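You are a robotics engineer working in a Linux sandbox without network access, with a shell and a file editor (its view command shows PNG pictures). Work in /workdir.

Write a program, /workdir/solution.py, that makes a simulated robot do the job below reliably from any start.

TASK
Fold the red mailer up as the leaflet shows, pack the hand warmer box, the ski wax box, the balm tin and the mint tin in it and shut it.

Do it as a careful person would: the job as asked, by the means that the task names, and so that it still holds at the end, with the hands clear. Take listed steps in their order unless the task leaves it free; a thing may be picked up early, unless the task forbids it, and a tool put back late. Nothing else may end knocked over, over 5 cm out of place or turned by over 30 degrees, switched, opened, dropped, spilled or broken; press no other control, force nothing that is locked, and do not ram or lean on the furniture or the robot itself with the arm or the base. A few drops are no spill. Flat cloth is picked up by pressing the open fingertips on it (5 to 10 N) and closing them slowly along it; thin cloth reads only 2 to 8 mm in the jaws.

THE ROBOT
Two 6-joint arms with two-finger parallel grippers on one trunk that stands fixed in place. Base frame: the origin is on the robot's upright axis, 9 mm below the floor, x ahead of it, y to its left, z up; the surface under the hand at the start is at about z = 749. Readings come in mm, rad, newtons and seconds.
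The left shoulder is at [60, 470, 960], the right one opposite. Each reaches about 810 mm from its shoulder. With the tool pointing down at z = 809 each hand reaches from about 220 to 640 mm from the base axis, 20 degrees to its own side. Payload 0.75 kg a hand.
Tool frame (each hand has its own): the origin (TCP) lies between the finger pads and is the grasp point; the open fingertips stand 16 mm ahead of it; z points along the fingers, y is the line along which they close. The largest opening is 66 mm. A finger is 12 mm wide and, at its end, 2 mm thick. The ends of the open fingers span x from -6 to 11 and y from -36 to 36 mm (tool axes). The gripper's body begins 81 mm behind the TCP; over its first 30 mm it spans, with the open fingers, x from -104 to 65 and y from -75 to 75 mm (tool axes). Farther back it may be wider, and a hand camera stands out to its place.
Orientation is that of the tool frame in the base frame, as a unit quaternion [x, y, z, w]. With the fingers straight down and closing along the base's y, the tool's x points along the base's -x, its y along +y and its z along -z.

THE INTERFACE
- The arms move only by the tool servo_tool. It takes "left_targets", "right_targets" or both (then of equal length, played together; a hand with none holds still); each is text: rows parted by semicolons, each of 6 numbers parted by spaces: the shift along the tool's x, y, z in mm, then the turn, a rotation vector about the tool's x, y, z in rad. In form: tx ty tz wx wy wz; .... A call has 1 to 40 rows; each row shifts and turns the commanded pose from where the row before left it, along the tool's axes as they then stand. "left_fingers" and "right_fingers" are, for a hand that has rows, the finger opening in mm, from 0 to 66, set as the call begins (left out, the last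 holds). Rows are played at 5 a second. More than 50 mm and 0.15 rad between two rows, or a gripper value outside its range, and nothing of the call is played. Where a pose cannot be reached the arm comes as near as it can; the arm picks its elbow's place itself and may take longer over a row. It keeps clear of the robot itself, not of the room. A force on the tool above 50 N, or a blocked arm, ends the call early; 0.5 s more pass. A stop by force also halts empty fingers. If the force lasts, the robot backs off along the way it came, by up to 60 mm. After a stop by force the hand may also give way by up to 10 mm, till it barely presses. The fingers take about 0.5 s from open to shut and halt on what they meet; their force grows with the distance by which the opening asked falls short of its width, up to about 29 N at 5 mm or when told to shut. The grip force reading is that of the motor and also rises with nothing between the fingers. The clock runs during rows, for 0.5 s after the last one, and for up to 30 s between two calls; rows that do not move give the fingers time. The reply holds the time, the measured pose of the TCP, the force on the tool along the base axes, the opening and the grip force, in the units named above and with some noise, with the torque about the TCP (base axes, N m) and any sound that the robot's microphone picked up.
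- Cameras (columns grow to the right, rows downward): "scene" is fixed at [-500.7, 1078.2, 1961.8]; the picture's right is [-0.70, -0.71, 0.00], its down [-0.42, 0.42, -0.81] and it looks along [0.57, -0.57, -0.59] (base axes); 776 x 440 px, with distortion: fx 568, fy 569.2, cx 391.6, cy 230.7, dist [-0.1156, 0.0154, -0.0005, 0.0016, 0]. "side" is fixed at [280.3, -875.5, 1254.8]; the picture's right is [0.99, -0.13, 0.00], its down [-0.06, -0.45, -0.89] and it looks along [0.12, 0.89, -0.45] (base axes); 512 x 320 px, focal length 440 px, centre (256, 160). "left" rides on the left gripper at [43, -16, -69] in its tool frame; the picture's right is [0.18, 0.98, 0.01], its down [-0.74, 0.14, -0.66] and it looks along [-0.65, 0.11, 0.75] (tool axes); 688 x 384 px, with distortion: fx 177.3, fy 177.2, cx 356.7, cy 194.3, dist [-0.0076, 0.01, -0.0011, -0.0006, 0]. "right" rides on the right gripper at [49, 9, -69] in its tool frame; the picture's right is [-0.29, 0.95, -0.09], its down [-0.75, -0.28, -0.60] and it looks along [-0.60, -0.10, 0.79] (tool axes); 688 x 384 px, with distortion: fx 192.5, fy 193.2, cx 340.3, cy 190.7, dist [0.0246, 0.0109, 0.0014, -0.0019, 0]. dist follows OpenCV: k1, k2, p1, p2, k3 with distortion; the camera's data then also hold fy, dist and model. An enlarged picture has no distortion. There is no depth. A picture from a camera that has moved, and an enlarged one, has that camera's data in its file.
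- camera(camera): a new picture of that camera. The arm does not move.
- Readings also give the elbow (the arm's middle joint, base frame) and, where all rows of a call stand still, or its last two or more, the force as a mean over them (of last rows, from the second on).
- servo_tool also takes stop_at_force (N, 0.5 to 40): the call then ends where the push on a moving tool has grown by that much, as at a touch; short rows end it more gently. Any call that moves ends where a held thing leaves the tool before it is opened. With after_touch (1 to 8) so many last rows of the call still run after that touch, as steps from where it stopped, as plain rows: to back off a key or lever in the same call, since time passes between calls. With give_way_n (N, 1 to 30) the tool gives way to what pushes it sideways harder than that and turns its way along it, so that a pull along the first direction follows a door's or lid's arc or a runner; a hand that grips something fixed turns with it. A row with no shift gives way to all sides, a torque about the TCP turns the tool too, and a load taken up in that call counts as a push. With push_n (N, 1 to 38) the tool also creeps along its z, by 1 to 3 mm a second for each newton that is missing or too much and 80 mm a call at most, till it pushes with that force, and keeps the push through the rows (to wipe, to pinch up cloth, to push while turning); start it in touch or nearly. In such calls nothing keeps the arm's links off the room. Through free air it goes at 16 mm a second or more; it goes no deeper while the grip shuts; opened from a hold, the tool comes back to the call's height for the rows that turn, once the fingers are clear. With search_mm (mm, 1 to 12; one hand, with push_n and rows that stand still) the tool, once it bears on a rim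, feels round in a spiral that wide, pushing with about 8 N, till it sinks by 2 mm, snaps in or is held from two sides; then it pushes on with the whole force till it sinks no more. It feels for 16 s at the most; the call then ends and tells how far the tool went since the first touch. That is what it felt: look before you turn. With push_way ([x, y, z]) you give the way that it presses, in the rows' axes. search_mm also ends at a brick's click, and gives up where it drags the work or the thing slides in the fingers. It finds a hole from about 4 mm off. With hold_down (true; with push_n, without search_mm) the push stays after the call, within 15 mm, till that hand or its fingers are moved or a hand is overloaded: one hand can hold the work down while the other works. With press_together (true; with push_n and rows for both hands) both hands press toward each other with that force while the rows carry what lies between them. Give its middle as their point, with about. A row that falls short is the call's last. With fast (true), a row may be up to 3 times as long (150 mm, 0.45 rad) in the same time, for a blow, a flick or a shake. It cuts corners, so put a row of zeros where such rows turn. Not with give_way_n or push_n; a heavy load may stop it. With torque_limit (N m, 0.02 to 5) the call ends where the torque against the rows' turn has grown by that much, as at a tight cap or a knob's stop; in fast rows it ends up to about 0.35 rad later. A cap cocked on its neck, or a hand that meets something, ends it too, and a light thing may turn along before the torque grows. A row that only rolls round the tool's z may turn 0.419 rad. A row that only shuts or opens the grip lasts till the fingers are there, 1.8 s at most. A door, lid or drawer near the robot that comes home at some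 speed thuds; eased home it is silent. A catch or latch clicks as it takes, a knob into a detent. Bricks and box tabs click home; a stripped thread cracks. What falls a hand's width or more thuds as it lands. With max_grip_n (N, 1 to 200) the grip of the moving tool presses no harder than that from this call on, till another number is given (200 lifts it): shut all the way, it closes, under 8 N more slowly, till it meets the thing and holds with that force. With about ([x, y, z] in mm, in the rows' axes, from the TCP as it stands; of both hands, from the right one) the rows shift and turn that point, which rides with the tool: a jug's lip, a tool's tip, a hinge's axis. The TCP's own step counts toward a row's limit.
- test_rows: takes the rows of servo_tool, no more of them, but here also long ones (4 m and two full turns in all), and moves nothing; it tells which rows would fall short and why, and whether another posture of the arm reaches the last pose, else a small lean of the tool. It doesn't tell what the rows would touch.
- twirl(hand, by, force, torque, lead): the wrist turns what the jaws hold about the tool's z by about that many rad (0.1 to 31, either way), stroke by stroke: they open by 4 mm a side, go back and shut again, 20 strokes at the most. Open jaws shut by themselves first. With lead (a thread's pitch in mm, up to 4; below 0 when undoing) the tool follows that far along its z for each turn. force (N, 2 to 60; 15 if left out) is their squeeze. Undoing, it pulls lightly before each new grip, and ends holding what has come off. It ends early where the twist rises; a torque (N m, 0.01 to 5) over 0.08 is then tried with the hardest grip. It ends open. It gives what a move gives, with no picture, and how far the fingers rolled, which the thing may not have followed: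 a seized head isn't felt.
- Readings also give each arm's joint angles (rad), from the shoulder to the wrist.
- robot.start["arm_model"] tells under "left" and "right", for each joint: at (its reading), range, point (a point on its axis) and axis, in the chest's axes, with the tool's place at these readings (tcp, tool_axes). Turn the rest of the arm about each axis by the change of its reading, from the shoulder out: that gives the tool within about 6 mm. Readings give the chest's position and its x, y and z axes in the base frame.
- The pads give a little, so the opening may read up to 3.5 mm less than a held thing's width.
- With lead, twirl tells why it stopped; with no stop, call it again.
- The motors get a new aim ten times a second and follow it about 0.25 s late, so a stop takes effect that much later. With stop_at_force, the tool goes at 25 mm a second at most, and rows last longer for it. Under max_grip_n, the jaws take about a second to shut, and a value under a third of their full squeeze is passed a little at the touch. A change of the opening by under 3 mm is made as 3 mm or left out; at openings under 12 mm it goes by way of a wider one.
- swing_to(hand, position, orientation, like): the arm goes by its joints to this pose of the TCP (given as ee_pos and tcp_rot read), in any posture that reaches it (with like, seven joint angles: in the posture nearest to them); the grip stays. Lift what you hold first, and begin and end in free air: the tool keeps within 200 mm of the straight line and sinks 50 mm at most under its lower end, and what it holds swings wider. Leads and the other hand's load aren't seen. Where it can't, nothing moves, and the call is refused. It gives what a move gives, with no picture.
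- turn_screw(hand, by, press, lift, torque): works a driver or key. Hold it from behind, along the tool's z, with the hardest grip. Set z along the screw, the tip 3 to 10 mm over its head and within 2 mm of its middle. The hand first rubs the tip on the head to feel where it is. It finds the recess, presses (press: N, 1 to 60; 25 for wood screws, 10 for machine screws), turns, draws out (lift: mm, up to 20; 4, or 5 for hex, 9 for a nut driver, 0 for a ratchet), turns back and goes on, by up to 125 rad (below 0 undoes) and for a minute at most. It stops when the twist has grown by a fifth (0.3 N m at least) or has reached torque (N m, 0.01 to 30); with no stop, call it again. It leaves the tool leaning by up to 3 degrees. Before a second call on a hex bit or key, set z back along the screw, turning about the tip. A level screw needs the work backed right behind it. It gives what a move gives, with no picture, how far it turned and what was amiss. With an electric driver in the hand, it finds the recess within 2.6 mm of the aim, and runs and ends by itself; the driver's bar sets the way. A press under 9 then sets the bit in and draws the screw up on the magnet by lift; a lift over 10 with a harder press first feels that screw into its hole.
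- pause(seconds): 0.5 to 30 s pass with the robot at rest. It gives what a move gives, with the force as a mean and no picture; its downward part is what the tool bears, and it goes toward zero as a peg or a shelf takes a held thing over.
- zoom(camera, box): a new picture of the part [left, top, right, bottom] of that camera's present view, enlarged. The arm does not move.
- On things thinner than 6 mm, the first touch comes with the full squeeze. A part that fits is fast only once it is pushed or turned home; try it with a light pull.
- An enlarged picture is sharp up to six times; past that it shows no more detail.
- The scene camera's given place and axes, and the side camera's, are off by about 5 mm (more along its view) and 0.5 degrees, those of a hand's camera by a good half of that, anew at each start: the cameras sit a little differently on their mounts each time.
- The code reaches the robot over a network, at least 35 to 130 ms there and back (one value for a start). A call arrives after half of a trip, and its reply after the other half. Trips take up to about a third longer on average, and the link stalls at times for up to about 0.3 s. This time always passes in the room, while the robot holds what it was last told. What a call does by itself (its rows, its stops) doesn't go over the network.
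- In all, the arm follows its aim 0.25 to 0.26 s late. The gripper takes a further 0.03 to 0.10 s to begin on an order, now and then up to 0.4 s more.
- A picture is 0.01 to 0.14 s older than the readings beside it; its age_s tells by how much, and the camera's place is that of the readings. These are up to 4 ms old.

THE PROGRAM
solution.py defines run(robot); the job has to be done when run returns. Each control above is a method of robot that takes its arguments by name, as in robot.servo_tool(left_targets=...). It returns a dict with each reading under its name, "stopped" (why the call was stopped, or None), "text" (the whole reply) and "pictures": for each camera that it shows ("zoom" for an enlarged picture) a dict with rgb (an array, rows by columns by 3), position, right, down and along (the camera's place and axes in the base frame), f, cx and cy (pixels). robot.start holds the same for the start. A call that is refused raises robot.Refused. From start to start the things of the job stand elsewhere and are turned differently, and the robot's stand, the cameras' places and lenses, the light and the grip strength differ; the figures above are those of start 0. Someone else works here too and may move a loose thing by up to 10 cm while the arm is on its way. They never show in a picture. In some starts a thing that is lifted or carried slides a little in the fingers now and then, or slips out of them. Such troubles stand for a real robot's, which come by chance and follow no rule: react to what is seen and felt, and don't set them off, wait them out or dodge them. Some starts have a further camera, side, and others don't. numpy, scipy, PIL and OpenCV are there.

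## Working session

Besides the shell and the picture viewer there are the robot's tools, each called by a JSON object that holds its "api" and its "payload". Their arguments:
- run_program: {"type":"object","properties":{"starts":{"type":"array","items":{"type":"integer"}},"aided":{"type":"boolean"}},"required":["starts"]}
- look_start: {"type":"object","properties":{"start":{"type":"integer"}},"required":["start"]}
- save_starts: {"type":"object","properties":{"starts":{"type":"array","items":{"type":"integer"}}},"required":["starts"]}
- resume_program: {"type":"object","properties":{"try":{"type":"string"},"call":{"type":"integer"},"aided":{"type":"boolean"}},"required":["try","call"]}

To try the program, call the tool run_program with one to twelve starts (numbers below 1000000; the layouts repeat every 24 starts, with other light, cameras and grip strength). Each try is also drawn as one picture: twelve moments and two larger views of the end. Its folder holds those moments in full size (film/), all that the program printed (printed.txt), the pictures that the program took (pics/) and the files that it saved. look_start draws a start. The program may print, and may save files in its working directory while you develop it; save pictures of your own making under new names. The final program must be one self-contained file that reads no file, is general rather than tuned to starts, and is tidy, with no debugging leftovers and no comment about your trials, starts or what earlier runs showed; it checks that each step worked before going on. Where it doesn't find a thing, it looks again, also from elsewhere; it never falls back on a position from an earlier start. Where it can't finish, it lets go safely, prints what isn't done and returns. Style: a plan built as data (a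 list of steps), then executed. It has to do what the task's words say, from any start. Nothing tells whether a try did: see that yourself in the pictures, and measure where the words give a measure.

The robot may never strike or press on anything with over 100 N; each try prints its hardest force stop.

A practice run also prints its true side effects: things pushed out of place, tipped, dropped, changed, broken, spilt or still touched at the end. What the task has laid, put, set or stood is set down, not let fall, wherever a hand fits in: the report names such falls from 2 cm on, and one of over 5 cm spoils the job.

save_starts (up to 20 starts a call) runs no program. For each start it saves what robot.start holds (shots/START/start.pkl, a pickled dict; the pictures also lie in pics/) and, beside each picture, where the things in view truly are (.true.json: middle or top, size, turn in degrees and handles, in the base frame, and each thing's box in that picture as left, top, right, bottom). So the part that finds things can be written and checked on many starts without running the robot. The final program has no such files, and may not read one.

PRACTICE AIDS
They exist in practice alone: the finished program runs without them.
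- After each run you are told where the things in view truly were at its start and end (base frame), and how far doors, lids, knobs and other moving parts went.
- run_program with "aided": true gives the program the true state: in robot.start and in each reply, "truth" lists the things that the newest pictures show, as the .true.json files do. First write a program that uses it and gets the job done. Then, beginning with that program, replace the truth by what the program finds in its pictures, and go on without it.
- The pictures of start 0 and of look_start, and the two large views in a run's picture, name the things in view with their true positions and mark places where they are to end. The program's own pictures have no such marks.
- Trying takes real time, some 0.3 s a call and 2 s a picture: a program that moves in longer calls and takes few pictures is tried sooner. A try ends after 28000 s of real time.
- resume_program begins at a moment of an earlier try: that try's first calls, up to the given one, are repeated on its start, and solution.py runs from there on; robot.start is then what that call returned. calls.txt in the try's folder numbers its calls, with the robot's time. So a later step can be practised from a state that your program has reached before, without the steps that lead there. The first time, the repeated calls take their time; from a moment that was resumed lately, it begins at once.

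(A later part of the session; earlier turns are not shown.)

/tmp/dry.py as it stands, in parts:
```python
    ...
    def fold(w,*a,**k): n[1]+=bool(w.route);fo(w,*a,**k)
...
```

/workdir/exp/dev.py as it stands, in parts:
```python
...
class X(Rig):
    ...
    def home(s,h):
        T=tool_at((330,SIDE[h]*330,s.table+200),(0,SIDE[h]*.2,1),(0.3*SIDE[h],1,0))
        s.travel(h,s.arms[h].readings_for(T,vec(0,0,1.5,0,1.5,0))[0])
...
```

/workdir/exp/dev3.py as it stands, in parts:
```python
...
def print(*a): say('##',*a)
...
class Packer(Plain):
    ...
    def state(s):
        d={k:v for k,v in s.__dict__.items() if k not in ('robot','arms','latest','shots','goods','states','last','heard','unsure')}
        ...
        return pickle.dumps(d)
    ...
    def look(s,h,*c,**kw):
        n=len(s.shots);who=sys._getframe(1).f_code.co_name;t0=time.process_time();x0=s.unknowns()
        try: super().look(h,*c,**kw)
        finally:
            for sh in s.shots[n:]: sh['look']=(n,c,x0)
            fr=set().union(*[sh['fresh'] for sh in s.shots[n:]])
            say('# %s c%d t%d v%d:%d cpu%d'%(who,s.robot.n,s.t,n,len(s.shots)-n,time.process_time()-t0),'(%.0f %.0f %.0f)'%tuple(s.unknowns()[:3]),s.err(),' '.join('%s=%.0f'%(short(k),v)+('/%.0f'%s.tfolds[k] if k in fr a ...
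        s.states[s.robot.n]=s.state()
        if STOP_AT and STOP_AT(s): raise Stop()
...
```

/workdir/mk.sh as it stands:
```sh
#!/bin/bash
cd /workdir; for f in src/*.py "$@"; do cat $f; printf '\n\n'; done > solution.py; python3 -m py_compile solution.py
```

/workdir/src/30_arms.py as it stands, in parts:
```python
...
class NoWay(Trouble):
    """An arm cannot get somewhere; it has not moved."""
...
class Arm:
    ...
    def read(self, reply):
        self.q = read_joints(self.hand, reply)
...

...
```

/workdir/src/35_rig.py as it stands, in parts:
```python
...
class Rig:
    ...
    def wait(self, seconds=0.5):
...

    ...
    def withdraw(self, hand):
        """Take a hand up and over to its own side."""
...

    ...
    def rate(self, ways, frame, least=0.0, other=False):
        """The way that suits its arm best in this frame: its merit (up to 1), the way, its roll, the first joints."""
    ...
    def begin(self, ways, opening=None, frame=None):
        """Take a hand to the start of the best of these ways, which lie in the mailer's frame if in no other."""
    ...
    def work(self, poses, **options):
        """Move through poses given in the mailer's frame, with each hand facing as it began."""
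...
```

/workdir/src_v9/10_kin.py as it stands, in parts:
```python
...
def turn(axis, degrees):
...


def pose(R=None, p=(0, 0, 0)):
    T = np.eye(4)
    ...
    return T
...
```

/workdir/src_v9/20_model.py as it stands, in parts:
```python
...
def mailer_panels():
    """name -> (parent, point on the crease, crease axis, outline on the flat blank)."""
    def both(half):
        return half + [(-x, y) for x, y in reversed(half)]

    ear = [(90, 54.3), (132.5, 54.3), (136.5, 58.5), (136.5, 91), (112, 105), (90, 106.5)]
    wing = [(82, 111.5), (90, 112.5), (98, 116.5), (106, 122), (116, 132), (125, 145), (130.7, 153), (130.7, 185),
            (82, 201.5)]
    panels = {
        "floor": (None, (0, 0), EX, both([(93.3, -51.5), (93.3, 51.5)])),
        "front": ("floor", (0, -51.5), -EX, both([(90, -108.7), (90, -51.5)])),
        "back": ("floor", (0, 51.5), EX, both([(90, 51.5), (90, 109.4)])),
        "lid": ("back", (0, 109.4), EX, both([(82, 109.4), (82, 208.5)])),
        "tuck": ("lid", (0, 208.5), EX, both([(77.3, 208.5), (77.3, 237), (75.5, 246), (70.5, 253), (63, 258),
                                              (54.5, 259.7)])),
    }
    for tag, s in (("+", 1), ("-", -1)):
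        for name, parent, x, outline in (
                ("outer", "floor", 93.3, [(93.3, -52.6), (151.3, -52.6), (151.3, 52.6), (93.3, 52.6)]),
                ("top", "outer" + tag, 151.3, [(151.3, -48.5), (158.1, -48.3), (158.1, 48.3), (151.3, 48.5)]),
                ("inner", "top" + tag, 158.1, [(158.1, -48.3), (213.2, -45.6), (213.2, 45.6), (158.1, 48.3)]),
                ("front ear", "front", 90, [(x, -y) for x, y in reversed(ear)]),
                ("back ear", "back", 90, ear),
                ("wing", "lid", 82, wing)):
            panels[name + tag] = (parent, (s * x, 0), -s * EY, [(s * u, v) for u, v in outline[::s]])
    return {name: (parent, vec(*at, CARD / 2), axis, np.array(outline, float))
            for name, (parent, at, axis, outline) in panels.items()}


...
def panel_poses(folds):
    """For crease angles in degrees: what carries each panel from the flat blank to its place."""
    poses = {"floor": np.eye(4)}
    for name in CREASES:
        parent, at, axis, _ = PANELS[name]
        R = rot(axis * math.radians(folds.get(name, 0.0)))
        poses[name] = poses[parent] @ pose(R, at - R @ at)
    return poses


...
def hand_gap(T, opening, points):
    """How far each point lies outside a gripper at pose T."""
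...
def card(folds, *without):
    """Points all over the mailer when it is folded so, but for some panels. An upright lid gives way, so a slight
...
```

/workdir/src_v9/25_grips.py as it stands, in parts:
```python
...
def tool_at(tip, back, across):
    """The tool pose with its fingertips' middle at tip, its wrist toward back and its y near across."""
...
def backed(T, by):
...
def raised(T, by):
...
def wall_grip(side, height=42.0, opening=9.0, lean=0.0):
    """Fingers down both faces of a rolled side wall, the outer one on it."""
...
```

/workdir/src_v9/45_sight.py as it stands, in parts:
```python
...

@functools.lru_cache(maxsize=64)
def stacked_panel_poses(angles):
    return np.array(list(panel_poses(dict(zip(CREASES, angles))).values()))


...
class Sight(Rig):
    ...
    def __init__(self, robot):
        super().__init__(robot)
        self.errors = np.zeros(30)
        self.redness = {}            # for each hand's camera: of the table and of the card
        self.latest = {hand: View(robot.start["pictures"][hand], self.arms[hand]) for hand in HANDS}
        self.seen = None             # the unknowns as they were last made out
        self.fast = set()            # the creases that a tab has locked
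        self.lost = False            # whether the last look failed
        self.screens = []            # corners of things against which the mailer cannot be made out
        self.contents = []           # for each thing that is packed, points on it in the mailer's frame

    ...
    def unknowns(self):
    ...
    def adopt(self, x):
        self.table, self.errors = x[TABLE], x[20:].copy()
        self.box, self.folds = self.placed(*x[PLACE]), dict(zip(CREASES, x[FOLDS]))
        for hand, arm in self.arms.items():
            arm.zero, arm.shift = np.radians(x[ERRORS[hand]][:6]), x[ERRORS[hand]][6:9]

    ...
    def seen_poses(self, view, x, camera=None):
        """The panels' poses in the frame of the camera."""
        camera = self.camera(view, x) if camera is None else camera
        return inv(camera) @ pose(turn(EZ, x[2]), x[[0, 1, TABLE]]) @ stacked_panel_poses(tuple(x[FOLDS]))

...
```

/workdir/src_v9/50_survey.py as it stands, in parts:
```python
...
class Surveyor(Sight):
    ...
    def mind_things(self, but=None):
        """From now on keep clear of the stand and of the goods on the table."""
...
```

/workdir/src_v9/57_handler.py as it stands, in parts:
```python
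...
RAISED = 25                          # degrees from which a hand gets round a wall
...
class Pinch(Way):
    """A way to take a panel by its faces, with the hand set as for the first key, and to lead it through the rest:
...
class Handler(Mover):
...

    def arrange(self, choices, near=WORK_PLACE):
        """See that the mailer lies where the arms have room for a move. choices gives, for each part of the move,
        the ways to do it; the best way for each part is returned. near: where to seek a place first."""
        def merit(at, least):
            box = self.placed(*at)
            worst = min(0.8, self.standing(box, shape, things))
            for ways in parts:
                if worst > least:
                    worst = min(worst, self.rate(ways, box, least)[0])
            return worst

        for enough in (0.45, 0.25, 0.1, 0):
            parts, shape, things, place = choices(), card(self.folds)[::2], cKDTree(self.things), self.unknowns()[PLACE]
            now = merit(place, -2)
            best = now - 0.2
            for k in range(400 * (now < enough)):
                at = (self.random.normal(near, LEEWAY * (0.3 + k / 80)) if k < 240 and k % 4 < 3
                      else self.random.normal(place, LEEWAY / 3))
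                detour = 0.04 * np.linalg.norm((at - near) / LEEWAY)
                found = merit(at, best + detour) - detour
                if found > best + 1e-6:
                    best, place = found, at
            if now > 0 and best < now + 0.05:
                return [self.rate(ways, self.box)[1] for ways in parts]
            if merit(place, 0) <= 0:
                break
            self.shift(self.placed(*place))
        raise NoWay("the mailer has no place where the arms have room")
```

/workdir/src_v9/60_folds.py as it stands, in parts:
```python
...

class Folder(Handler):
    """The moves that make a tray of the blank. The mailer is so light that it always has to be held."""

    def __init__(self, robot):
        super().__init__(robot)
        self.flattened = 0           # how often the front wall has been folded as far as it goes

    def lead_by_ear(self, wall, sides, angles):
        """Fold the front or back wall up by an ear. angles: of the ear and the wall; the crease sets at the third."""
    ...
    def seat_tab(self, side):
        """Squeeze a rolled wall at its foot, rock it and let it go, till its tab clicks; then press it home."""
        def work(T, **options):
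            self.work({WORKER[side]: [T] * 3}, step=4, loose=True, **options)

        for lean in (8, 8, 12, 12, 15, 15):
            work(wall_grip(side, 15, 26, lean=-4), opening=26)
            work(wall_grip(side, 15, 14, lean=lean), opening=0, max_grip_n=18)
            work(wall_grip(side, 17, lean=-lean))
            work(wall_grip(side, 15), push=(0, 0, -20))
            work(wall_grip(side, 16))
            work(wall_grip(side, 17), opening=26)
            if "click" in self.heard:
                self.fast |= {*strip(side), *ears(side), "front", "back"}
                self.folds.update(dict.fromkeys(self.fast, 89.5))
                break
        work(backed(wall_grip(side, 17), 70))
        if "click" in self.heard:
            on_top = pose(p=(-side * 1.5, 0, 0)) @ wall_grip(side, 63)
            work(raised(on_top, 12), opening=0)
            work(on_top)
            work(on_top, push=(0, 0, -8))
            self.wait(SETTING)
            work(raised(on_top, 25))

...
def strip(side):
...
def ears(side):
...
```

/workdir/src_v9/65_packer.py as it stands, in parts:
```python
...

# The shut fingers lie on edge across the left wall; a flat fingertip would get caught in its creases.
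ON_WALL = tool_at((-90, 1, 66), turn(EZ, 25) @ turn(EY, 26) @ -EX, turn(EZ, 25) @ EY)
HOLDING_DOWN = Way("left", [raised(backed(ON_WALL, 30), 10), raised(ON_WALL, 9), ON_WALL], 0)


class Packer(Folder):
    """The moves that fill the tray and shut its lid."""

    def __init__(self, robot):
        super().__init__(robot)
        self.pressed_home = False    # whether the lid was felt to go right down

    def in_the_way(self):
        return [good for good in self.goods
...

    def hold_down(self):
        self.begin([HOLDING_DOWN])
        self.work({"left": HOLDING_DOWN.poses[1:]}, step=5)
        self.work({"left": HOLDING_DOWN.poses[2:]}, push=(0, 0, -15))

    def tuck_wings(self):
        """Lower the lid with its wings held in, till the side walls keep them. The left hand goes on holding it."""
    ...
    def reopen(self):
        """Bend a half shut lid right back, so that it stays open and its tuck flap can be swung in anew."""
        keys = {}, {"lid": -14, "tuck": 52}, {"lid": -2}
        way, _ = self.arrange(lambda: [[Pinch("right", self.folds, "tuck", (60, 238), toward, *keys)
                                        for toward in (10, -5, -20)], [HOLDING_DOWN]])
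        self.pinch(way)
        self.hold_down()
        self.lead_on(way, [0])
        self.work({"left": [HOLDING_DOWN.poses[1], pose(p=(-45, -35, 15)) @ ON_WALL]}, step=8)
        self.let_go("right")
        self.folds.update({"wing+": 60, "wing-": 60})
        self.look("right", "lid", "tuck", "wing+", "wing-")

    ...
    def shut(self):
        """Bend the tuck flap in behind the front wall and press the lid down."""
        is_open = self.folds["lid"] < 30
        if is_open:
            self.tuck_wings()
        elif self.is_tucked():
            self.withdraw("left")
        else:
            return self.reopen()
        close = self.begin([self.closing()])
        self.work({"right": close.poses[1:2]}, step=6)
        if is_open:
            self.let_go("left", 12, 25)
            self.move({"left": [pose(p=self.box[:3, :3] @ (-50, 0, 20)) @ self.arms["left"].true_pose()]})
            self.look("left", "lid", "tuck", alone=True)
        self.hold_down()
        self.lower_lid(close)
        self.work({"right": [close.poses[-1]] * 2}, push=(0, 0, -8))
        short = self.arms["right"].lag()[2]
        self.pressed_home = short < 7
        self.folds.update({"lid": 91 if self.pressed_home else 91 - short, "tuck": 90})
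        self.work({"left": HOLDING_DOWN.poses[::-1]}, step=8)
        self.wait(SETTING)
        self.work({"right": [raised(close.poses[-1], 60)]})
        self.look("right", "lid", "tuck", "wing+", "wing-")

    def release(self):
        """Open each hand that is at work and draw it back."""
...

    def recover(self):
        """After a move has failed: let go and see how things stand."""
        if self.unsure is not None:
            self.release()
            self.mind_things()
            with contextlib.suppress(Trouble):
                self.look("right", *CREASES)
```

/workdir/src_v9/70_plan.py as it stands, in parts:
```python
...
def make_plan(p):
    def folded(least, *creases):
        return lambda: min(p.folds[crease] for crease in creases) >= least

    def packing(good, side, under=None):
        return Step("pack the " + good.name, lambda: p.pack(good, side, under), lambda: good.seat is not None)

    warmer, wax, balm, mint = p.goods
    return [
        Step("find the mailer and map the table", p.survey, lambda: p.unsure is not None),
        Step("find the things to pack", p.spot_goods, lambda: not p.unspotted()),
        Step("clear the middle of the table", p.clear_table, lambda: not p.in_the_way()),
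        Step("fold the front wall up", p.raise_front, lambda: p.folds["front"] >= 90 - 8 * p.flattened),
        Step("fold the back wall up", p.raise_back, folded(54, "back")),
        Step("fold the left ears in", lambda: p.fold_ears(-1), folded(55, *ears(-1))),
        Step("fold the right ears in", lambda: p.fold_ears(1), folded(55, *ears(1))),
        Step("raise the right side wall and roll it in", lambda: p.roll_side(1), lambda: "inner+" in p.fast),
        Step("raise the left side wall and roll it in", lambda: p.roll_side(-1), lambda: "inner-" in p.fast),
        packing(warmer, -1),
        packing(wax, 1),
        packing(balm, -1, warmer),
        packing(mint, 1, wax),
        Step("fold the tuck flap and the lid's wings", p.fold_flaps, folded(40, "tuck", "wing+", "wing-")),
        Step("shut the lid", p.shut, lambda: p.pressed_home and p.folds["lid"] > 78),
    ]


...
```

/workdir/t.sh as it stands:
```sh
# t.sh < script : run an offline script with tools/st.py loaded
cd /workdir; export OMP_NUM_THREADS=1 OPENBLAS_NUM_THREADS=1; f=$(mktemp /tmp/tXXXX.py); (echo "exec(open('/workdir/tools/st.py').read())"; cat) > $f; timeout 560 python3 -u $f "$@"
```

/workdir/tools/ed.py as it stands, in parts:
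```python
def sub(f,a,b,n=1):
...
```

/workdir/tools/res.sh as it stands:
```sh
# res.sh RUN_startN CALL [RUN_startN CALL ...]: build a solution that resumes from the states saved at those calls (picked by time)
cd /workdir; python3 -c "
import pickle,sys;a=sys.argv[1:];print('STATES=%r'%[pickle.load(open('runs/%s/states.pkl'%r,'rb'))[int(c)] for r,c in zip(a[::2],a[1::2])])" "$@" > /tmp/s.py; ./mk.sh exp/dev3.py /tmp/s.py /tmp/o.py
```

View /tmp/m.png

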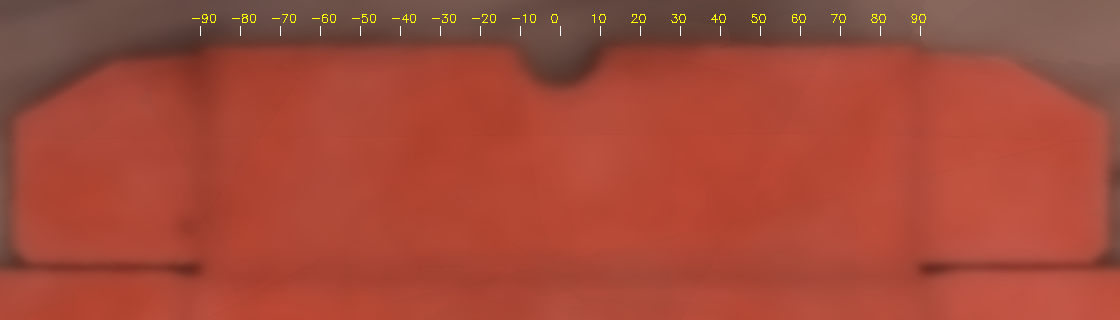

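```bash
cd /workdir; for r in 092_start43 092_start50 092_start48 092_start47; do echo $r; n=$(grep -n "^# roll_strip" runs/$r/log.txt | head -1 | cut -d: -f1); sed -n "$((n-11)),${n}p" runs/$r/log.txt | cut -c1-130; done; grep "^# " runs/092_start43/log.txt | sed -n 8,24p | cut -c1-70
```

```text
092_start43
   seat_ c486 r 1,1,1 w9.4  
   seat_ c487 r 0,-4,-4 w8.5 d0,6,1 
   seat_ c488 r 1,-4,-3 w8.5 d-1,7,0 
   seat_ c489 r 3,-3,-4 w25.6 d0,5,0 i+=98
   seat_ c490 r 1,-1,-2 w25.6 d-4,-3,-4 be-=76
   seat_ c491 r 0,0,-1 w0.0 d-4,-3,-4 
   seat_ c492 r 0,1,0 w0.0 d-4,-3,-4 
   seat_ c493 r 1,-1,-5 w0.0 d-4,-3,-5 
   seat_ c495 r 0,0,-3 w0.0 d-4,-4,-5 
   let_g c496 l 2,0,3 w27.8 d-5,-4,-5 
   let_g c497 l 0,0,0 w27.8 d-5,-4,-5 
# roll_strip c506 t931 v81:2 cpu1 (413 -9 -75) d1,0,0 o+=90 t+=90/82 i+=90/97 fe-=92/87 be-=79/75
092_start50
   seat_ c562 r 0,0,3 w9.6  t+=87 i+=94
   seat_ c563 r 0,-3,-2 w8.6  
   seat_ c564 r 1,-4,-1 w8.6  be-=80
   seat_ c565 r 3,-3,-2 w25.7  
   seat_ c566 r 1,-1,-1 w25.7 d-5,-6,-4 be-=76
   seat_ c567 r 1,-1,0 w0.5 d-5,-6,-4 
   seat_ c568 r 1,0,1 w0.5 d-5,-6,-4 
   seat_ c569 r 2,0,0 w0.2 d-5,-6,-4 i+=92
   seat_ c571 r 2,1,0 w0.5 d-5,-6,-5 
   let_g c572 l 1,0,2 w28.1 d-5,-7,-5 
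   let_g c573 l 0,0,0 w28.1 d-5,-7,-5 
# roll_strip c583 t1054 v95:2 cpu1 (412 -27 -74) d0,-1,-1 o+=90 i+=90 fe-=86 be-=82
092_start48
   seat_ c569 r 0,1,2 w9.4 d0,-4,0 t+=86 i+=94
   seat_ c570 r 2,-1,0 w8.5  
   seat_ c571 r 1,-2,0 w8.5  
   seat_ c572 r 3,-2,-1 w25.8  
   seat_ c573 r 2,1,-1 w25.6  
   seat_ c574 r 2,0,-1 w0.0  
   seat_ c575 r 1,3,2 w0.0  
   seat_ c576 r 1,2,1 w0.0  t+=91 i+=89
   seat_ c578 r 1,1,-1 w0.0  
   let_g c579 l 2,1,0 w27.9  be-=79
   let_g c580 l 0,1,-1 w27.9  
# roll_strip c590 t1022 v95:2 cpu1 (404 -26 -83) d-1,-1,0 o+=90 i+=90 fe-=84 be-=82
092_start47
   seat_ c520 r 0,2,5 w9.8  t+=70 i+=109
   seat_ c521 r 1,1,3 w8.5  t+=72
  TEXT ['heard: click']
   seat_ c522 r 1,1,2 w25.5  t+=80 i+=99
   seat_ c523 r 1,-1,-2 w25.5  
   seat_ c524 r 0,-1,-2 w0.0  
   seat_ c525 r 0,1,2 w0.0  
   seat_ c526 r 0,1,1 w0.0  t+=93 i+=86
   seat_ c528 r 0,1,-2 w0.0  t+=95 i+=84
   let_g c529 l 0,-2,-1 w27.8  
   let_g c530 l 0,0,0 w27.8  
# roll_strip c539 t938 v88:2 cpu1 (404 -13 -78) d1,-1,0 o+=90 t+=90/95 i+=90/84 fe-=87 be-=83/79
# shift c280 t466 v57:2 cpu1 (385 -49 -110) d1,0,0 F=86
# lead_by_ear c302 t510 v60:2 cpu1 (385 -50 -110) d0,0,0 B=49 be+=9
# shift c320 t549 v63:2 cpu1 (396 -22 -95) d0,1,-1 F=86
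# lead_by_ear c345 t599 v66:2 cpu1 (390 -23 -92) d0,0,0 B=76 be+=10
# fold_ears c375 t671 v69:2 cpu1 (392 -26 -92) d1,1,0 B=72 fe-=88 be-=
# fold_ears c403 t738 v72:2 cpu1 (394 -24 -92) d1,1,0 B=70 fe+=82/87 b
# shift c423 t776 v75:2 cpu1 (407 -7 -81) d1,1,0 F=87
# crease_strip c457 t838 v78:2 cpu1 (408 -5 -80) d-1,1,-1 o+=30 t+=57
# roll_strip c506 t931 v81:2 cpu1 (413 -9 -75) d1,0,0 o+=90 t+=90/82 i
# shift c524 t959 v84:2 cpu1 (397 -29 -106) d0,2,0 F=90 t+=90/82 i+=90
# crease_strip c556 t1018 v87:2 cpu1 (399 -30 -107) d1,1,0 t+=90/82 o-
# roll_strip c603 t1107 v90:2 cpu1 (398 -29 -106) d1,1,0 t+=90/83 i+=9
# pack c630 t1154 v95:2 cpu1 (403 -30 -106) d1,2,-1 t+=90/83 i+=90/96 
# pack c654 t1196 v100:2 cpu1 (407 -32 -105) d0,3,-1 t+=90/83 i+=90/96
# pack c680 t1240 v105:2 cpu1 (406 -32 -105) d1,2,-1 t+=90/83 i+=90/96
# pack c723 t1308 v112:2 cpu1 (405 -31 -105) d1,1,-1 t+=90/83 i+=90/96
# shift c741 t1338 v115:2 cpu1 (384 -9 -92) d0,1,0 t+=90/83
```

```bash
cd /workdir && python3 - <<'E'
import sys;sys.path.insert(0,'tools')
from ed import *
sub('20','''    """name -> (parent, point on the crease, crease axis, outline on the flat blank)."""''','''    """name -> (parent, point on the crease, crease axis, outline on the flat blank). The floor has no crease of its
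    own; its axis is the one about which the mailer tips over backward."""''')
sub('20','"floor": (None, (0, 0), EX,','"floor": (None, (0, 51.5), -EX,')
sub('20','''    poses = {"floor": np.eye(4)}
    for name in CREASES:
        parent, at, axis, _ = PANELS[name]
        R = rot(axis * math.radians(folds.get(name, 0.0)))
        poses[name] = poses[parent] @ pose(R, at - R @ at)
''','''    poses = {}
    for name, (parent, at, axis, _) in PANELS.items():
        R = rot(axis * math.radians(folds.get(name, 0.0)))
        poses[name] = (poses[parent] if parent else np.eye(4)) @ pose(R, at - R @ at)
''')
sub('45','''@functools.lru_cache(maxsize=64)
def stacked_panel_poses(angles):
    return np.array(list(panel_poses(dict(zip(CREASES, angles))).values()))
''','''def named_folds(angles, tipped):
    folds = dict(zip(CREASES, angles))
    return {**folds, "floor": folds["back"] if tipped else 0.0}


@functools.lru_cache(maxsize=64)
def stacked_panel_poses(angles, tipped):
    return np.array(list(panel_poses(named_folds(angles, tipped)).values()))
''')
sub('45','''        self.lost = False            # whether the last look failed
''','''        self.lost = False            # whether the last look failed
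        self.tipped = False          # whether the mailer is taken to lie on its back wall
''')
sub('45','dict(zip(CREASES, x[FOLDS]))','named_folds(x[FOLDS], self.tipped)')
sub('45','''stacked_panel_poses(tuple(x[FOLDS]))''','''stacked_panel_poses(tuple(x[FOLDS]), self.tipped)''')
sub('57','''    def arrange(self''','''    def set_upright(self):
        """See whether the mailer has tipped over onto its back wall, and if so turn it back by its front wall."""
        self.tipped, self.folds["floor"] = True, self.folds["back"]
        try:
            self.look("right", *CREASES)
            ways = [Pinch(hand, self.folds, "front", (side * x, -91), side * skew - 90, {}, {"floor": 0})
                    for hand in HANDS for side in TAG for x, skew in ((30, 0), (50, 30), (70, 50))]
            way = self.rate(ways, self.box)[1]
            if way is None:
                raise NoWay("there is no way to set the mailer upright")
            self.fold(way)
        finally:
            self.tipped, self.folds["floor"], self.lost = False, 0.0, True
        self.look(way.hand, "front", "back")

    def arrange(self''')
sub('60','''class Folder(Handler):''','''def holding_down(side):
    """A way to lay the shut fingers on edge across a side wall; a flat fingertip would get caught in its creases."""
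    R = turn(EZ, -25 * side)
    on_wall = tool_at((90 * side, 1, 66), R @ turn(EY, -26 * side) @ EX * side, R @ EY)
    return Way(WORKER[side], [raised(backed(on_wall, 30), 10), raised(on_wall, 9), on_wall], 0)


class Folder(Handler):''')
sub('60','''        self.flattened = 0           # how often the front wall has been folded as far as it goes
''','''        self.flattened = 0           # how often the front wall has been folded as far as it goes
        self.pressed = set()         # the panels that were felt to go right down
''')
sub('60','''till its tab clicks; then press it home."""''','''till its tab clicks."""''')
sub('60','''        if "click" in self.heard:
            on_top = pose(p=(-side * 1.5, 0, 0)) @ wall_grip(side, 63)
            work(raised(on_top, 12), opening=0)
            work(on_top)
            work(on_top, push=(0, 0, -8))
            self.wait(SETTING)
            work(raised(on_top, 25))
''','''
    def hold_down(self, way):
        self.begin([way])
        self.work({way.hand: way.poses[1:]}, step=5)
        self.work({way.hand: way.poses[2:]}, push=(0, 0, -15))

    def press_home(self, side):
        """Press the top of a side wall down, so that its tab sits deep in the floor."""
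        way, = self.arrange(lambda: [[holding_down(side)]])
        self.withdraw(OTHER[way.hand])
        self.hold_down(way)
        self.wait(SETTING)
        if self.arms[way.hand].lag()[2] > -9:
            self.pressed.add("top" + TAG[side])
        self.work({way.hand: way.poses[::-1]}, step=8)
        self.look(way.hand)
''')
sub('65','''
# The shut fingers lie on edge across the left wall; a flat fingertip would get caught in its creases.
ON_WALL = tool_at((-90, 1, 66), turn(EZ, 25) @ turn(EY, 26) @ -EX, turn(EZ, 25) @ EY)
HOLDING_DOWN = Way("left", [raised(backed(ON_WALL, 30), 10), raised(ON_WALL, 9), ON_WALL], 0)
''','''ON_LEFT_WALL = holding_down(-1)
''')
sub('65','''    def __init__(self, robot):
        super().__init__(robot)
        self.pressed_home = False    # whether the lid was felt to go right down

''','')
sub('65','''    def hold_down(self):
        self.begin([HOLDING_DOWN])
        self.work({"left": HOLDING_DOWN.poses[1:]}, step=5)
        self.work({"left": HOLDING_DOWN.poses[2:]}, push=(0, 0, -15))

''','')
sub('65','pose(p=(-45, -35, 15)) @ ON_WALL]','pose(p=(-45, -35, 15)) @ HOLDING_DOWN.poses[2]]')
sub('65','''        self.pressed_home = short < 7
        self.folds.update({"lid": 91 if self.pressed_home else 91 - short, "tuck": 90})
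''','''        self.pressed = self.pressed | {"lid"} if short < 7 else self.pressed - {"lid"}
        self.folds.update({"lid": 91 if "lid" in self.pressed else 91 - short, "tuck": 90})
''')
sub('65','''                self.look("right", *CREASES)
''','''                self.look("right", *CREASES)
            if self.lost and self.folds["back"] > RAISED and not self.contents:
                try:
                    self.set_upright()
                except Trouble:
                    self.release()
''')
s=open('src/65_packer.py').read().replace('HOLDING_DOWN','ON_LEFT_WALL').replace('self.hold_down()','self.hold_down(ON_LEFT_WALL)');open('src/65_packer.py','w').write(s)
sub('70','''lambda: "inner+" in p.fast),
''','''lambda: "inner+" in p.fast),
        Step("press the right side wall home", lambda: p.press_home(1), lambda: "top+" in p.pressed),
''')
sub('70','''lambda: "inner-" in p.fast),
''','''lambda: "inner-" in p.fast),
        Step("press the left side wall home", lambda: p.press_home(-1), lambda: "top-" in p.pressed),
''')
sub('70','p.pressed_home and','"lid" in p.pressed and')
s=open('exp/dev3.py').read().replace("for k,v in s.folds.items() if (k in c","for k,v in s.folds.items() if k!='floor' if (k in c");open('exp/dev3.py','w').write(s)
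E
grep -h "hold_ c" runs/09[25]_*/log.txt | awk '{printf "%s ", $4} END{print ""}'
./t.sh <<'E'
import re
for r in sorted(glob.glob('runs/09[25]*/log.txt')):
    run=r[5:-8];out=[]
    for c in re.findall(r'# roll_strip c(\d+)',open(r).read()):
        P=state(run,int(c));side=-1 if 'inner-' in P.fast else 1
        w=holding_down(side);m,way,roll,q=P.rate([w],P.box,-2)
        out.append('%d: %.2f roll%d gap %.0f'%(side,m,roll is ROLLS[1],min(hand_gap(T@roll,0,card(P.folds,*strip(side),*ears(side))).min() for T in w.poses)))
    print(run,out)
E
```

```text
0,2,2 1,2,2 1,-1,1 1,0,0 1,1,3 2,1,2 0,1,2 2,1,1 -1,1,2 0,1,1 0,0,1 1,1,1 0,-1,1 1,0,1 0,1,0 1,2,0 0,1,0 1,1,0 0,1,0 1,0,-1 1,-2,0 2,-2,-1 1,0,2 0,1,2 -1,1,1 -2,2,-1 0,-1,-1 1,0,-2 
092_start42 ['1: 0.96 roll1 gap 33', '-1: 0.96 roll1 gap 33']
092_start43 ['1: 0.97 roll0 gap 33', '-1: 0.97 roll0 gap 33']
092_start44 ['1: 0.96 roll1 gap 33', '-1: 0.96 roll1 gap 33']
092_start47 ['1: 0.95 roll0 gap 33', '-1: 0.95 roll1 gap 33']
092_start48 ['1: 0.94 roll1 gap 33', '-1: 0.95 roll1 gap 33']
092_start50 ['1: 0.98 roll0 gap 33', '-1: 0.98 roll0 gap 33']
092_start51 ['1: 0.96 roll0 gap 33', '-1: 0.97 roll0 gap 33']
092_start53 ['1: 0.95 roll0 gap 33', '-1: 0.96 roll1 gap 33']
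092_start55 ['1: 0.95 roll0 gap 33', '-1: 0.95 roll0 gap 33']
092_start57 ['1: 0.95 roll0 gap 33', '-1: 0.95 roll0 gap 33']
092_start65 ['1: 0.98 roll0 gap 33', '-1: 0.95 roll0 gap 33']
092_start80 ['1: 0.97 roll0 gap 33', '-1: 0.96 roll1 gap 33']
095_start106 ['1: 0.93 roll0 gap 33', '-1: 0.94 roll1 gap 33']
095_start109 ['1: 0.95 roll0 gap 33', '-1: 0.94 roll1 gap 33']
```

```bash
cd /workdir && python3 - <<'E'
import sys,re;sys.path.insert(0,'tools')
from ed import *
s=open('src/57_handler.py').read();a=s.index('    def set_upright');b=s.index('    def arrange');open('src/57_handler.py','w').write(s[:a]+s[b:])
s=open('src/65_packer.py').read();a=s.index('    def recover')
open('src/65_packer.py','w').write(s[:a]+'''    def set_upright(self):
        """See whether the mailer has tipped over onto its back wall, and if so turn it back by its front wall."""
        self.tipped, self.folds["floor"] = True, self.folds["back"]
        try:
            self.look("right", *CREASES)
            ways = [Pinch(hand, self.folds, "front", (side * x, -91), side * skew - 90, {}, {"floor": 0})
                    for hand in HANDS for side in TAG for x, skew in ((30, 0), (50, 30), (70, 50))]
            way = self.rate(ways, self.box)[1]
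            if way:
                self.fold(way)
        except Trouble:
            self.release()
        self.tipped, self.folds["floor"] = False, 0.0

    def recover(self):
        """After a move has failed: let go and see how things stand."""
        if self.unsure is None:
            return
        self.release()
        self.mind_things()
        for attempt in range(3):
            if attempt and self.folds["back"] > RAISED and not self.contents:
                self.set_upright()
            with contextlib.suppress(Trouble):
                return self.look("right", *CREASES)
''')
E
cat > /tmp/o.py <<'E'
STOP_AFTER=7
_rb=Packer.raise_back
def rb(s):
    Packer.raise_back=_rb
    ways=[Pinch(hand,s.folds,"front",(side*x,-91),side*skew-90,{},{"floor":s.folds['back']-8,"front":70}) for hand in HANDS for side in TAG for x,skew in ((30,0),(50,30),(70,50))]
    f=dict(s.folds);s.fold(s.rate(ways,s.box)[1]);s.folds=f;s.box=s.box@pose(turn(EZ,4),(12,15,0));s.look('right','front')
Packer.raise_back=rb
STOP_AT=lambda s:len(s.contents)>0
E
tools/res.sh 095_start106 428 && echo built; awk 'length>120' src/*.py
```

```text
built
```

{"api": "resume_program", "payload": {"try": "095_start106", "call": 427, "aided": true}}

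```text
start 106: the program ran to its end; ended at 676 s after 2 calls; force stops 0; side effects: none; picture: runs/101_start106/film.png
truly, at the start (base frame, mm): red mailer middle [364.0, -8.0, 745.0], turned -80.0 degrees; hand warmer box middle [419.0, 312.0, 752.0], turned -8.0 degrees; red mailer inside top [368.0, -7.0, 746.0], turned -80.0 degrees; ski wax box middle [263.0, -281.0, 752.0], turned -171.0 degrees; balm tin middle [536.0, -197.0, 752.0], turned 129.0 degrees; mint tin middle [465.0, 210.0, 752.0], turned 79.0 degrees; red mailer right front ear middle [306.0, -133.0, 745.0], turned to -0.0 degrees (shut 90.0, open 0.0); red mailer right outer wall middle [386.0, -128.0, 745.0], turned to -0.0 degrees (shut 90.0, open 0.0); red mailer right wall top middle [392.0, -160.0, 745.0], turned to -0.0 degrees (shut 90.0, open 0.0); red mailer right inner wall middle [397.0, -191.0, 745.0], turned to -0.0 degrees (shut 90.0, open 0.0); red mailer front wall middle [285.0, -22.0, 745.0], turned to 0.0 degrees (shut 90.0, open 0.0); red mailer right back ear middle [462.0, -104.0, 745.0], turned to 0.0 degrees (shut 90.0, open 0.0); red mailer back wall middle [443.0, 7.0, 745.0], turned to -0.0 degrees (shut 90.0, open 0.0); red mailer left front ear middle [265.0, 88.0, 745.0], turned to -0.0 degrees (shut 90.0, open 0.0); red mailer left outer wall middle [341.0, 113.0, 745.0], turned to -0.0 degrees (shut 90.0, open 0.0); red mailer left wall top middle [336.0, 145.0, 745.0], turned to -0.0 degrees (shut 90.0, open 0.0)
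truly, at the end (base frame, mm): red mailer middle [373.0, -68.0, 745.0], turned -107.0 degrees; hand warmer box middle [408.0, 413.0, 752.0], turned 1.0 degrees; red mailer inside top [377.0, -69.0, 746.0], turned -107.0 degrees; ski wax box middle [420.0, -408.0, 752.0], turned 0.0 degrees; balm tin middle [516.0, -405.0, 752.0], turned -43.0 degrees; mint tin middle [528.0, 413.0, 752.0], turned 2.0 degrees; red mailer tuck flap middle [539.0, -120.0, 881.0], turned to 0.0 degrees (shut 90.0, open 0.0); red mailer right lid wing middle [460.0, -204.0, 825.0], turned to 0.4 degrees (shut 90.0, open 0.0); red mailer lid middle [491.0, -105.0, 825.0], turned to 0.3 degrees (shut 90.0, open 0.0); red mailer right back ear middle [404.0, -195.0, 768.0], turned to 9.4 degrees (shut 90.0, open 0.0); red mailer back wall middle [441.0, -89.0, 766.0], turned to 47.9 degrees (shut 90.0, open 0.0); red mailer left lid wing middle [522.0, -7.0, 825.0], turned to 0.9 degrees (shut 90.0, open 0.0); red mailer right outer wall middle [336.0, -185.0, 745.0], turned to 0.3 degrees (shut 90.0, open 0.0); red mailer right wall top middle [327.0, -216.0, 745.0], turned to 1.1 degrees (shut 90.0, open 0.0); red mailer right front ear middle [287.0, -159.0, 772.0], turned to -3.4 degrees (shut 90.0, open 0.0); red mailer right inner wall middle [317.0, -246.0, 746.0], turned to 1.0 degrees (shut 90.0, open 0.0)
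truly, parts that move: red mailer right front ear turns from 90 (shut) to 0 (open) degrees: -0 at the start, -23.9 to 58.9 on the way, -3.4 at the end; red mailer right outer wall turns from 90 (shut) to 0 (open) degrees: -0 at the start, -2.4 to 0.4 on the way, 0.3 at the end; red mailer right wall top turns from 90 (shut) to 0 (open) degrees: -0 at the start, -0 to 1.3 on the way, 1.1 at the end; red mailer right inner wall turns from 90 (shut) to 0 (open) degrees: -0 at the start, -0 to 1.1 on the way, 1 at the end; red mailer front wall turns from 90 (shut) to 0 (open) degrees: 0 at the start, 0 to 146.2 on the way, 86.3 at the end; red mailer right back ear turns from 90 (shut) to 0 (open) degrees: 0 at the start, -0.9 to 57.9 on the way, 9.4 at the end; red mailer back wall turns from 90 (shut) to 0 (open) degrees: -0 at the start, -0 to 91.6 on the way, 47.9 at the end; red mailer left front ear turns from 90 (shut) to 0 (open) degrees: -0 at the start, -22.5 to 0.5 on the way, -9.6 at the end
```

```bash
cd /workdir && cat runs/101_start106/log.txt | tail -8; ./t.sh <<'E'
import re
for r in sorted(glob.glob('runs/09[25]*/log.txt'))[::2]+['runs/095_start106/log.txt']:
    run=r[5:-8]
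    for c in re.findall(r'# lead_by_ear c(\d+).*B=',open(r).read()):
        P=state(run,int(c));P.folds['floor']=P.folds['back'];P.folds['front']=75
        A=[Pinch(hand, P.folds, "front", (side * x, -91), side * skew - 90, {}, {"floor": 0}) for hand in HANDS for side in TAG for x, skew in ((30, 0), (50, 30), (70, 50))]
        B=[Pinch(hand, P.folds, "outer"+TAG[side], (side * 135, -36), side * skew - 90, {}, {"floor": 5}) for hand in HANDS for side in TAG for skew in (0,30,60)]
        C=[[Pinch(hand, P.folds, "front ear"+TAG[side], (side * 118, -85), side * skew - 90, {}, {"floor": 0}) for hand in HANDS for side in TAG] for skew in (30,45,60)]
        D=[Pinch(hand, P.folds, "front", (side * x, -91), side * skew - 90, {}, {"floor": 0,"front":92}) for hand in HANDS for side in TAG for x, skew in ((30, 0), (50, 30), (70, 50))]
        print(run,P.unknowns()[:3],int(P.folds['back']),['%.2f'%P.rate(w,P.box,-1)[0] for w in (A,B,*C,D)])
E
```

```text
  File "solution.py", line 292, in stages
    n = max(1, math.ceil(max(abs(angle - folds[crease]) for crease, angle in key.items()) / 9))
                         ~~~^^^^^^^^^^^^^^^^^^^^^^^^^^^^^^^^^^^^^^^^^^^^^^^^^^^^^^^^^^^^^
  File "solution.py", line 292, in <genexpr>
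    n = max(1, math.ceil(max(abs(angle - folds[crease]) for crease, angle in key.items()) / 9))
                                         ~~~~~^^^^^^^^
KeyError: 'floor'

092_start42 [ 359.9  -54.6 -106. ] 48 ['0.99', '-1.00', '0.47', '0.95', '0.18', '0.99']
092_start42 [387.9 -32.3 -89.8] 76 ['0.58', '-1.00', '-0.19', '0.79', '0.61', '0.58']
092_start44 [ 386.9  -65.8 -110. ] 49 ['0.92', '-1.00', '-1.00', '0.37', '0.58', '0.92']
092_start44 [390.5 -28.3 -95. ] 77 ['0.70', '-1.00', '0.11', '0.92', '0.74', '0.70']
092_start48 [ 382.4  -40.8 -109.5] 48 ['0.70', '-1.00', '0.26', '0.95', '0.23', '0.77']
092_start48 [386.2 -26.9 -93.7] 77 ['0.70', '-1.00', '0.12', '0.96', '0.60', '0.70']
092_start51 [ 378.6  -32.8 -111.6] 48 ['0.79', '-1.00', '0.31', '0.95', '0.19', '0.79']
092_start51 [388.1 -26.9 -93. ] 75 ['0.70', '-1.00', '0.17', '0.89', '0.61', '0.70']
092_start55 [ 378.1  -35.6 -111.2] 48 ['0.83', '-1.00', '-0.13', '0.79', '0.58', '0.83']
092_start55 [389.3 -24.9 -95. ] 77 ['0.66', '-1.00', '-0.05', '0.82', '0.55', '0.70']
092_start65 [ 379.5  -42.2 -111.3] 49 ['0.95', '-1.00', '-0.31', '0.68', '0.54', '0.95']
092_start65 [396.1 -27.8 -94.2] 76 ['0.70', '-1.00', '0.10', '0.97', '0.55', '0.70']
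095_start106 [ 379.5  -70.1 -107.9] 48 ['0.93', '-1.00', '0.17', '0.95', '0.20', '0.93']
095_start106 [388.9 -27.6 -95. ] 77 ['0.70', '-1.00', '0.14', '0.94', '0.63', '0.70']
095_start106 [ 379.5  -70.1 -107.9] 48 ['0.93', '-1.00', '0.17', '0.95', '0.20', '0.93']
095_start106 [388.9 -27.6 -95. ] 77 ['0.70', '-1.00', '0.14', '0.94', '0.63', '0.70']
```

```bash
cd /workdir && sed -i "s/    Packer.raise_back=_rb/    Packer.raise_back=_rb;s.folds['floor']=0/; s/\"front\":70/\"front\":62/" /tmp/o.py; tools/res.sh 095_start106 428 && echo built
```

```text
built
```

{"api": "resume_program", "payload": {"try": "095_start106", "call": 427, "aided": true}}

```text
start 106: the program ran to its end; ended at 1735 s after 533 calls; force stops 0; side effects: none; picture: runs/102_start106/film.png
truly, at the start (base frame, mm): red mailer middle [364.0, -8.0, 745.0], turned -80.0 degrees; hand warmer box middle [419.0, 312.0, 752.0], turned -8.0 degrees; red mailer inside top [368.0, -7.0, 746.0], turned -80.0 degrees; ski wax box middle [263.0, -281.0, 752.0], turned -171.0 degrees; balm tin middle [536.0, -197.0, 752.0], turned 129.0 degrees; mint tin middle [465.0, 210.0, 752.0], turned 79.0 degrees; red mailer right front ear middle [306.0, -133.0, 745.0], turned to -0.0 degrees (shut 90.0, open 0.0); red mailer right outer wall middle [386.0, -128.0, 745.0], turned to -0.0 degrees (shut 90.0, open 0.0); red mailer right wall top middle [392.0, -160.0, 745.0], turned to -0.0 degrees (shut 90.0, open 0.0); red mailer right inner wall middle [397.0, -191.0, 745.0], turned to -0.0 degrees (shut 90.0, open 0.0); red mailer front wall middle [285.0, -22.0, 745.0], turned to 0.0 degrees (shut 90.0, open 0.0); red mailer right back ear middle [462.0, -104.0, 745.0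], turned to 0.0 degrees (shut 90.0, open 0.0); red mailer back wall middle [443.0, 7.0, 745.0], turned to -0.0 degrees (shut 90.0, open 0.0); red mailer left front ear middle [265.0, 88.0, 745.0], turned to -0.0 degrees (shut 90.0, open 0.0); red mailer left outer wall middle [341.0, 113.0, 745.0], turned to -0.0 degrees (shut 90.0, open 0.0); red mailer left wall top middle [336.0, 145.0, 745.0], turned to -0.0 degrees (shut 90.0, open 0.0)
truly, at the end (base frame, mm): red mailer middle [335.0, -59.0, 779.0], turned -105.0 degrees; hand warmer box middle [408.0, 413.0, 752.0], turned 1.0 degrees; red mailer inside top [339.0, -60.0, 777.0], turned -105.0 degrees; ski wax box middle [420.0, -408.0, 752.0], turned 0.0 degrees; balm tin middle [516.0, -405.0, 752.0], turned -43.0 degrees; mint tin middle [528.0, 413.0, 752.0], turned 2.0 degrees; red mailer left front ear middle [333.0, 58.0, 840.0], turned to -9.6 degrees (shut 90.0, open 0.0); red mailer front wall middle [308.0, -52.0, 839.0], turned to 70.2 degrees (shut 90.0, open 0.0); red mailer left outer wall middle [367.0, 59.0, 779.0], turned to 0.3 degrees (shut 90.0, open 0.0); red mailer left wall top middle [376.0, 91.0, 779.0], turned to 0.5 degrees (shut 90.0, open 0.0); red mailer left inner wall middle [384.0, 121.0, 780.0], turned to 0.0 degrees (shut 90.0, open 0.0); red mailer right front ear middle [277.0, -160.0, 839.0], turned to -3.3 degrees (shut 90.0, open 0.0); red mailer right inner wall middle [288.0, -239.0, 780.0], turned to 1.0 degrees (shut 90.0, open 0.0); red mailer left back ear middle [429.0, 32.0, 746.0], turned to 0.8 degrees (shut 90.0, open 0.0); red mailer right wall top middle [296.0, -209.0, 779.0], turned to 1.0 degrees (shut 90.0, open 0.0); red mailer back wall middle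 [401.0, -77.0, 745.0], turned to 41.1 degrees (shut 90.0, open 0.0)
truly, parts that move: red mailer right front ear turns from 90 (shut) to 0 (open) degrees: -0 at the start, -3.4 to -0 on the way, -3.3 at the end; red mailer right outer wall turns from 90 (shut) to 0 (open) degrees: -0 at the start, -0 to 0.3 on the way, 0.3 at the end; red mailer right wall top turns from 90 (shut) to 0 (open) degrees: -0 at the start, -0 to 1.1 on the way, 1 at the end; red mailer right inner wall turns from 90 (shut) to 0 (open) degrees: -0 at the start, -0 to 1 on the way, 1 at the end; red mailer front wall turns from 90 (shut) to 0 (open) degrees: 0 at the start, 0 to 86.3 on the way, 70.2 at the end; red mailer right back ear turns from 90 (shut) to 0 (open) degrees: 0 at the start, 0 to 9.4 on the way, 9.4 at the end; red mailer back wall turns from 90 (shut) to 0 (open) degrees: -0 at the start, -0 to 47.9 on the way, 41.1 at the end; red mailer left front ear turns from 90 (shut) to 0 (open) degrees: -0 at the start, -9.6 to -0 on the way, -9.6 at the end
```

```bash
cd /workdir && head -34 runs/102_start106/log.txt | cut -c1-170
```

```text
   glance v0
   pinch c437 l -1,0,-1 w25.9  F=86 B=48 fe+=-3 be+=9 fe-=-10
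   pinch c438 l 0,-1,-1 w2.3  
   lead_ c439 l 0,-1,-1 w2.3 d1,-12,-1 tilt39 F=63 B=46
   fold c440 l 0,-1,-1 w26.5 d1,-15,-1 tilt44 F=67 B=44
   fold c441 l 1,-1,-2 w26.5 d6,-12,-1 tilt44 F=70
# rb c473 t761 v1:7 cpu22 (390 -86 -104) d18,3,3 tilt44 F=87/70
## While trying to fold the back wall up: the mailer's shape cannot be made out.
## at [('rb', 2270), ('look', 2210), ('look', 1093)] c473
# recover c502 t827 v8:7 cpu23 (390 -86 -104) d18,3,3 tilt44 F=87/70
# set_upright c509 t843 v15:2 cpu1 (378 -66 -108) d2,-15,0 tilt44 F=71
   glance v17
   pinch c515 r 0,1,0 w25.9 d2,-15,0 tilt44 
   pinch c516 r -1,0,0 w2.3 d2,-15,0 tilt44 F=72
   lead_ c517 r -1,1,1 w2.3  F=70
   fold c518 r -2,0,0 w26.3  
   fold c519 r 0,-1,-1 w26.3  
# recover c527 t869 v18:2 cpu1 (378 -66 -108) d1,0,-1 
   glance v20
   pinch c533 r 0,1,1 w25.9  
   pinch c534 r 1,1,-1 w2.0  
   lead_ c535 r 1,-1,-1 w2.0 d1,-9,-1 tilt36 F=62
   fold c536 r 0,-1,0 w25.9 d1,-11,-1 tilt41 F=66
   fold c537 r 1,0,-2 w25.9 d1,-5,-2 tilt43 F=70
# rb c564 t940 v21:7 cpu23 (389 -82 -104) d13,9,2 tilt43 F=71 t-=8/0 i-=-9/0
## While trying to fold the back wall up: the mailer's shape cannot be made out.
## at [('rb', 2270), ('look', 2210), ('look', 1093)] c564
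# recover c592 t1004 v28:7 cpu24 (389 -82 -104) d13,9,2 tilt43 t-=8/0 i-=-9/0
# set_upright c599 t1020 v35:2 cpu1 (370 -64 -107) d1,-14,-1 tilt43 i-=-10/0
   glance v37
   pinch c605 r -1,2,0 w25.9 d1,-14,-1 tilt43 
   pinch c606 r 0,0,-1 w2.0 d1,-15,-1 tilt43 F=72
   lead_ c607 r 1,0,-1 w2.0  
   fold c608 r 0,0,-1 w25.9  
```

```bash
cd /workdir && sed -i "s/    Packer.raise_back=_rb;s.folds/    if Packer.raise_back is _rb: return _rb(s)\n    Packer.raise_back=_rb;s.folds/" /tmp/o.py; cp /tmp/o.py exp/tip_hook.py; tools/res.sh 095_start106 428 && echo built
```

```text
built
```

{"api": "resume_program", "payload": {"try": "095_start106", "call": 427, "aided": true}}

```text
start 106: the program ran to its end; ended at 1612 s after 502 calls; force stops 0; side effects: none; picture: runs/103_start106/film.png
truly, at the start (base frame, mm): red mailer middle [364.0, -8.0, 745.0], turned -80.0 degrees; hand warmer box middle [419.0, 312.0, 752.0], turned -8.0 degrees; red mailer inside top [368.0, -7.0, 746.0], turned -80.0 degrees; ski wax box middle [263.0, -281.0, 752.0], turned -171.0 degrees; balm tin middle [536.0, -197.0, 752.0], turned 129.0 degrees; mint tin middle [465.0, 210.0, 752.0], turned 79.0 degrees; red mailer right front ear middle [306.0, -133.0, 745.0], turned to -0.0 degrees (shut 90.0, open 0.0); red mailer right outer wall middle [386.0, -128.0, 745.0], turned to -0.0 degrees (shut 90.0, open 0.0); red mailer right wall top middle [392.0, -160.0, 745.0], turned to -0.0 degrees (shut 90.0, open 0.0); red mailer right inner wall middle [397.0, -191.0, 745.0], turned to -0.0 degrees (shut 90.0, open 0.0); red mailer front wall middle [285.0, -22.0, 745.0], turned to 0.0 degrees (shut 90.0, open 0.0); red mailer right back ear middle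 [462.0, -104.0, 745.0], turned to 0.0 degrees (shut 90.0, open 0.0); red mailer back wall middle [443.0, 7.0, 745.0], turned to -0.0 degrees (shut 90.0, open 0.0); red mailer left front ear middle [265.0, 88.0, 745.0], turned to -0.0 degrees (shut 90.0, open 0.0); red mailer left outer wall middle [341.0, 113.0, 745.0], turned to -0.0 degrees (shut 90.0, open 0.0); red mailer left wall top middle [336.0, 145.0, 745.0], turned to -0.0 degrees (shut 90.0, open 0.0)
truly, at the end (base frame, mm): red mailer middle [386.0, -17.0, 745.0], turned -97.0 degrees; hand warmer box middle [395.0, 12.0, 755.0], turned -7.0 degrees; red mailer inside top [390.0, -17.0, 746.0], turned -97.0 degrees; ski wax box middle [420.0, -408.0, 752.0], turned 0.0 degrees; balm tin middle [516.0, -405.0, 752.0], turned -43.0 degrees; mint tin middle [528.0, 413.0, 752.0], turned 2.0 degrees; red mailer tuck flap middle [442.0, -23.0, 928.0], turned to 0.0 degrees (shut 90.0, open 0.0); red mailer lid middle [440.0, -23.0, 853.0], turned to -0.6 degrees (shut 90.0, open 0.0); red mailer left lid wing middle [451.0, 79.0, 853.0], turned to 0.8 degrees (shut 90.0, open 0.0); red mailer left wall top middle [397.0, 73.0, 803.0], turned to 80.6 degrees (shut 90.0, open 0.0); red mailer front wall middle [335.0, -11.0, 773.0], turned to 89.3 degrees (shut 90.0, open 0.0); red mailer left front ear middle [368.0, 76.0, 773.0], turned to 89.4 degrees (shut 90.0, open 0.0); red mailer left inner wall middle [396.0, 69.0, 776.0], turned to 98.6 degrees (shut 90.0, open 0.0); red mailer left outer wall middle [397.0, 76.0, 774.0], turned to 89.6 degrees (shut 90.0, open 0.0); red mailer right lid wing middle [427.0, -125.0, 853.0], turned to 1.0 degrees (shut 90.0, open 0.0); red mailer left back ear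 middle [426.0, 69.0, 773.0], turned to 89.4 degrees (shut 90.0, open 0.0)
truly, parts that move: red mailer right front ear turns from 90 (shut) to 0 (open) degrees: -0 at the start, -3.4 to 149.5 on the way, 89.4 at the end; red mailer right outer wall turns from 90 (shut) to 0 (open) degrees: -0 at the start, -0.2 to 90.6 on the way, 89.6 at the end; red mailer right wall top turns from 90 (shut) to 0 (open) degrees: -0 at the start, -0 to 102.9 on the way, 81.2 at the end; red mailer right inner wall turns from 90 (shut) to 0 (open) degrees: -0 at the start, -0 to 109.5 on the way, 98 at the end; red mailer front wall turns from 90 (shut) to 0 (open) degrees: 0 at the start, 0 to 89.9 on the way, 89.3 at the end; red mailer right back ear turns from 90 (shut) to 0 (open) degrees: 0 at the start, -0.3 to 134.2 on the way, 89.4 at the end; red mailer back wall turns from 90 (shut) to 0 (open) degrees: -0 at the start, -0 to 135.9 on the way, 89.1 at the end; red mailer left front ear turns from 90 (shut) to 0 (open) degrees: -0 at the start, -9.6 to 154.8 on the way, 89.4 at the end
```

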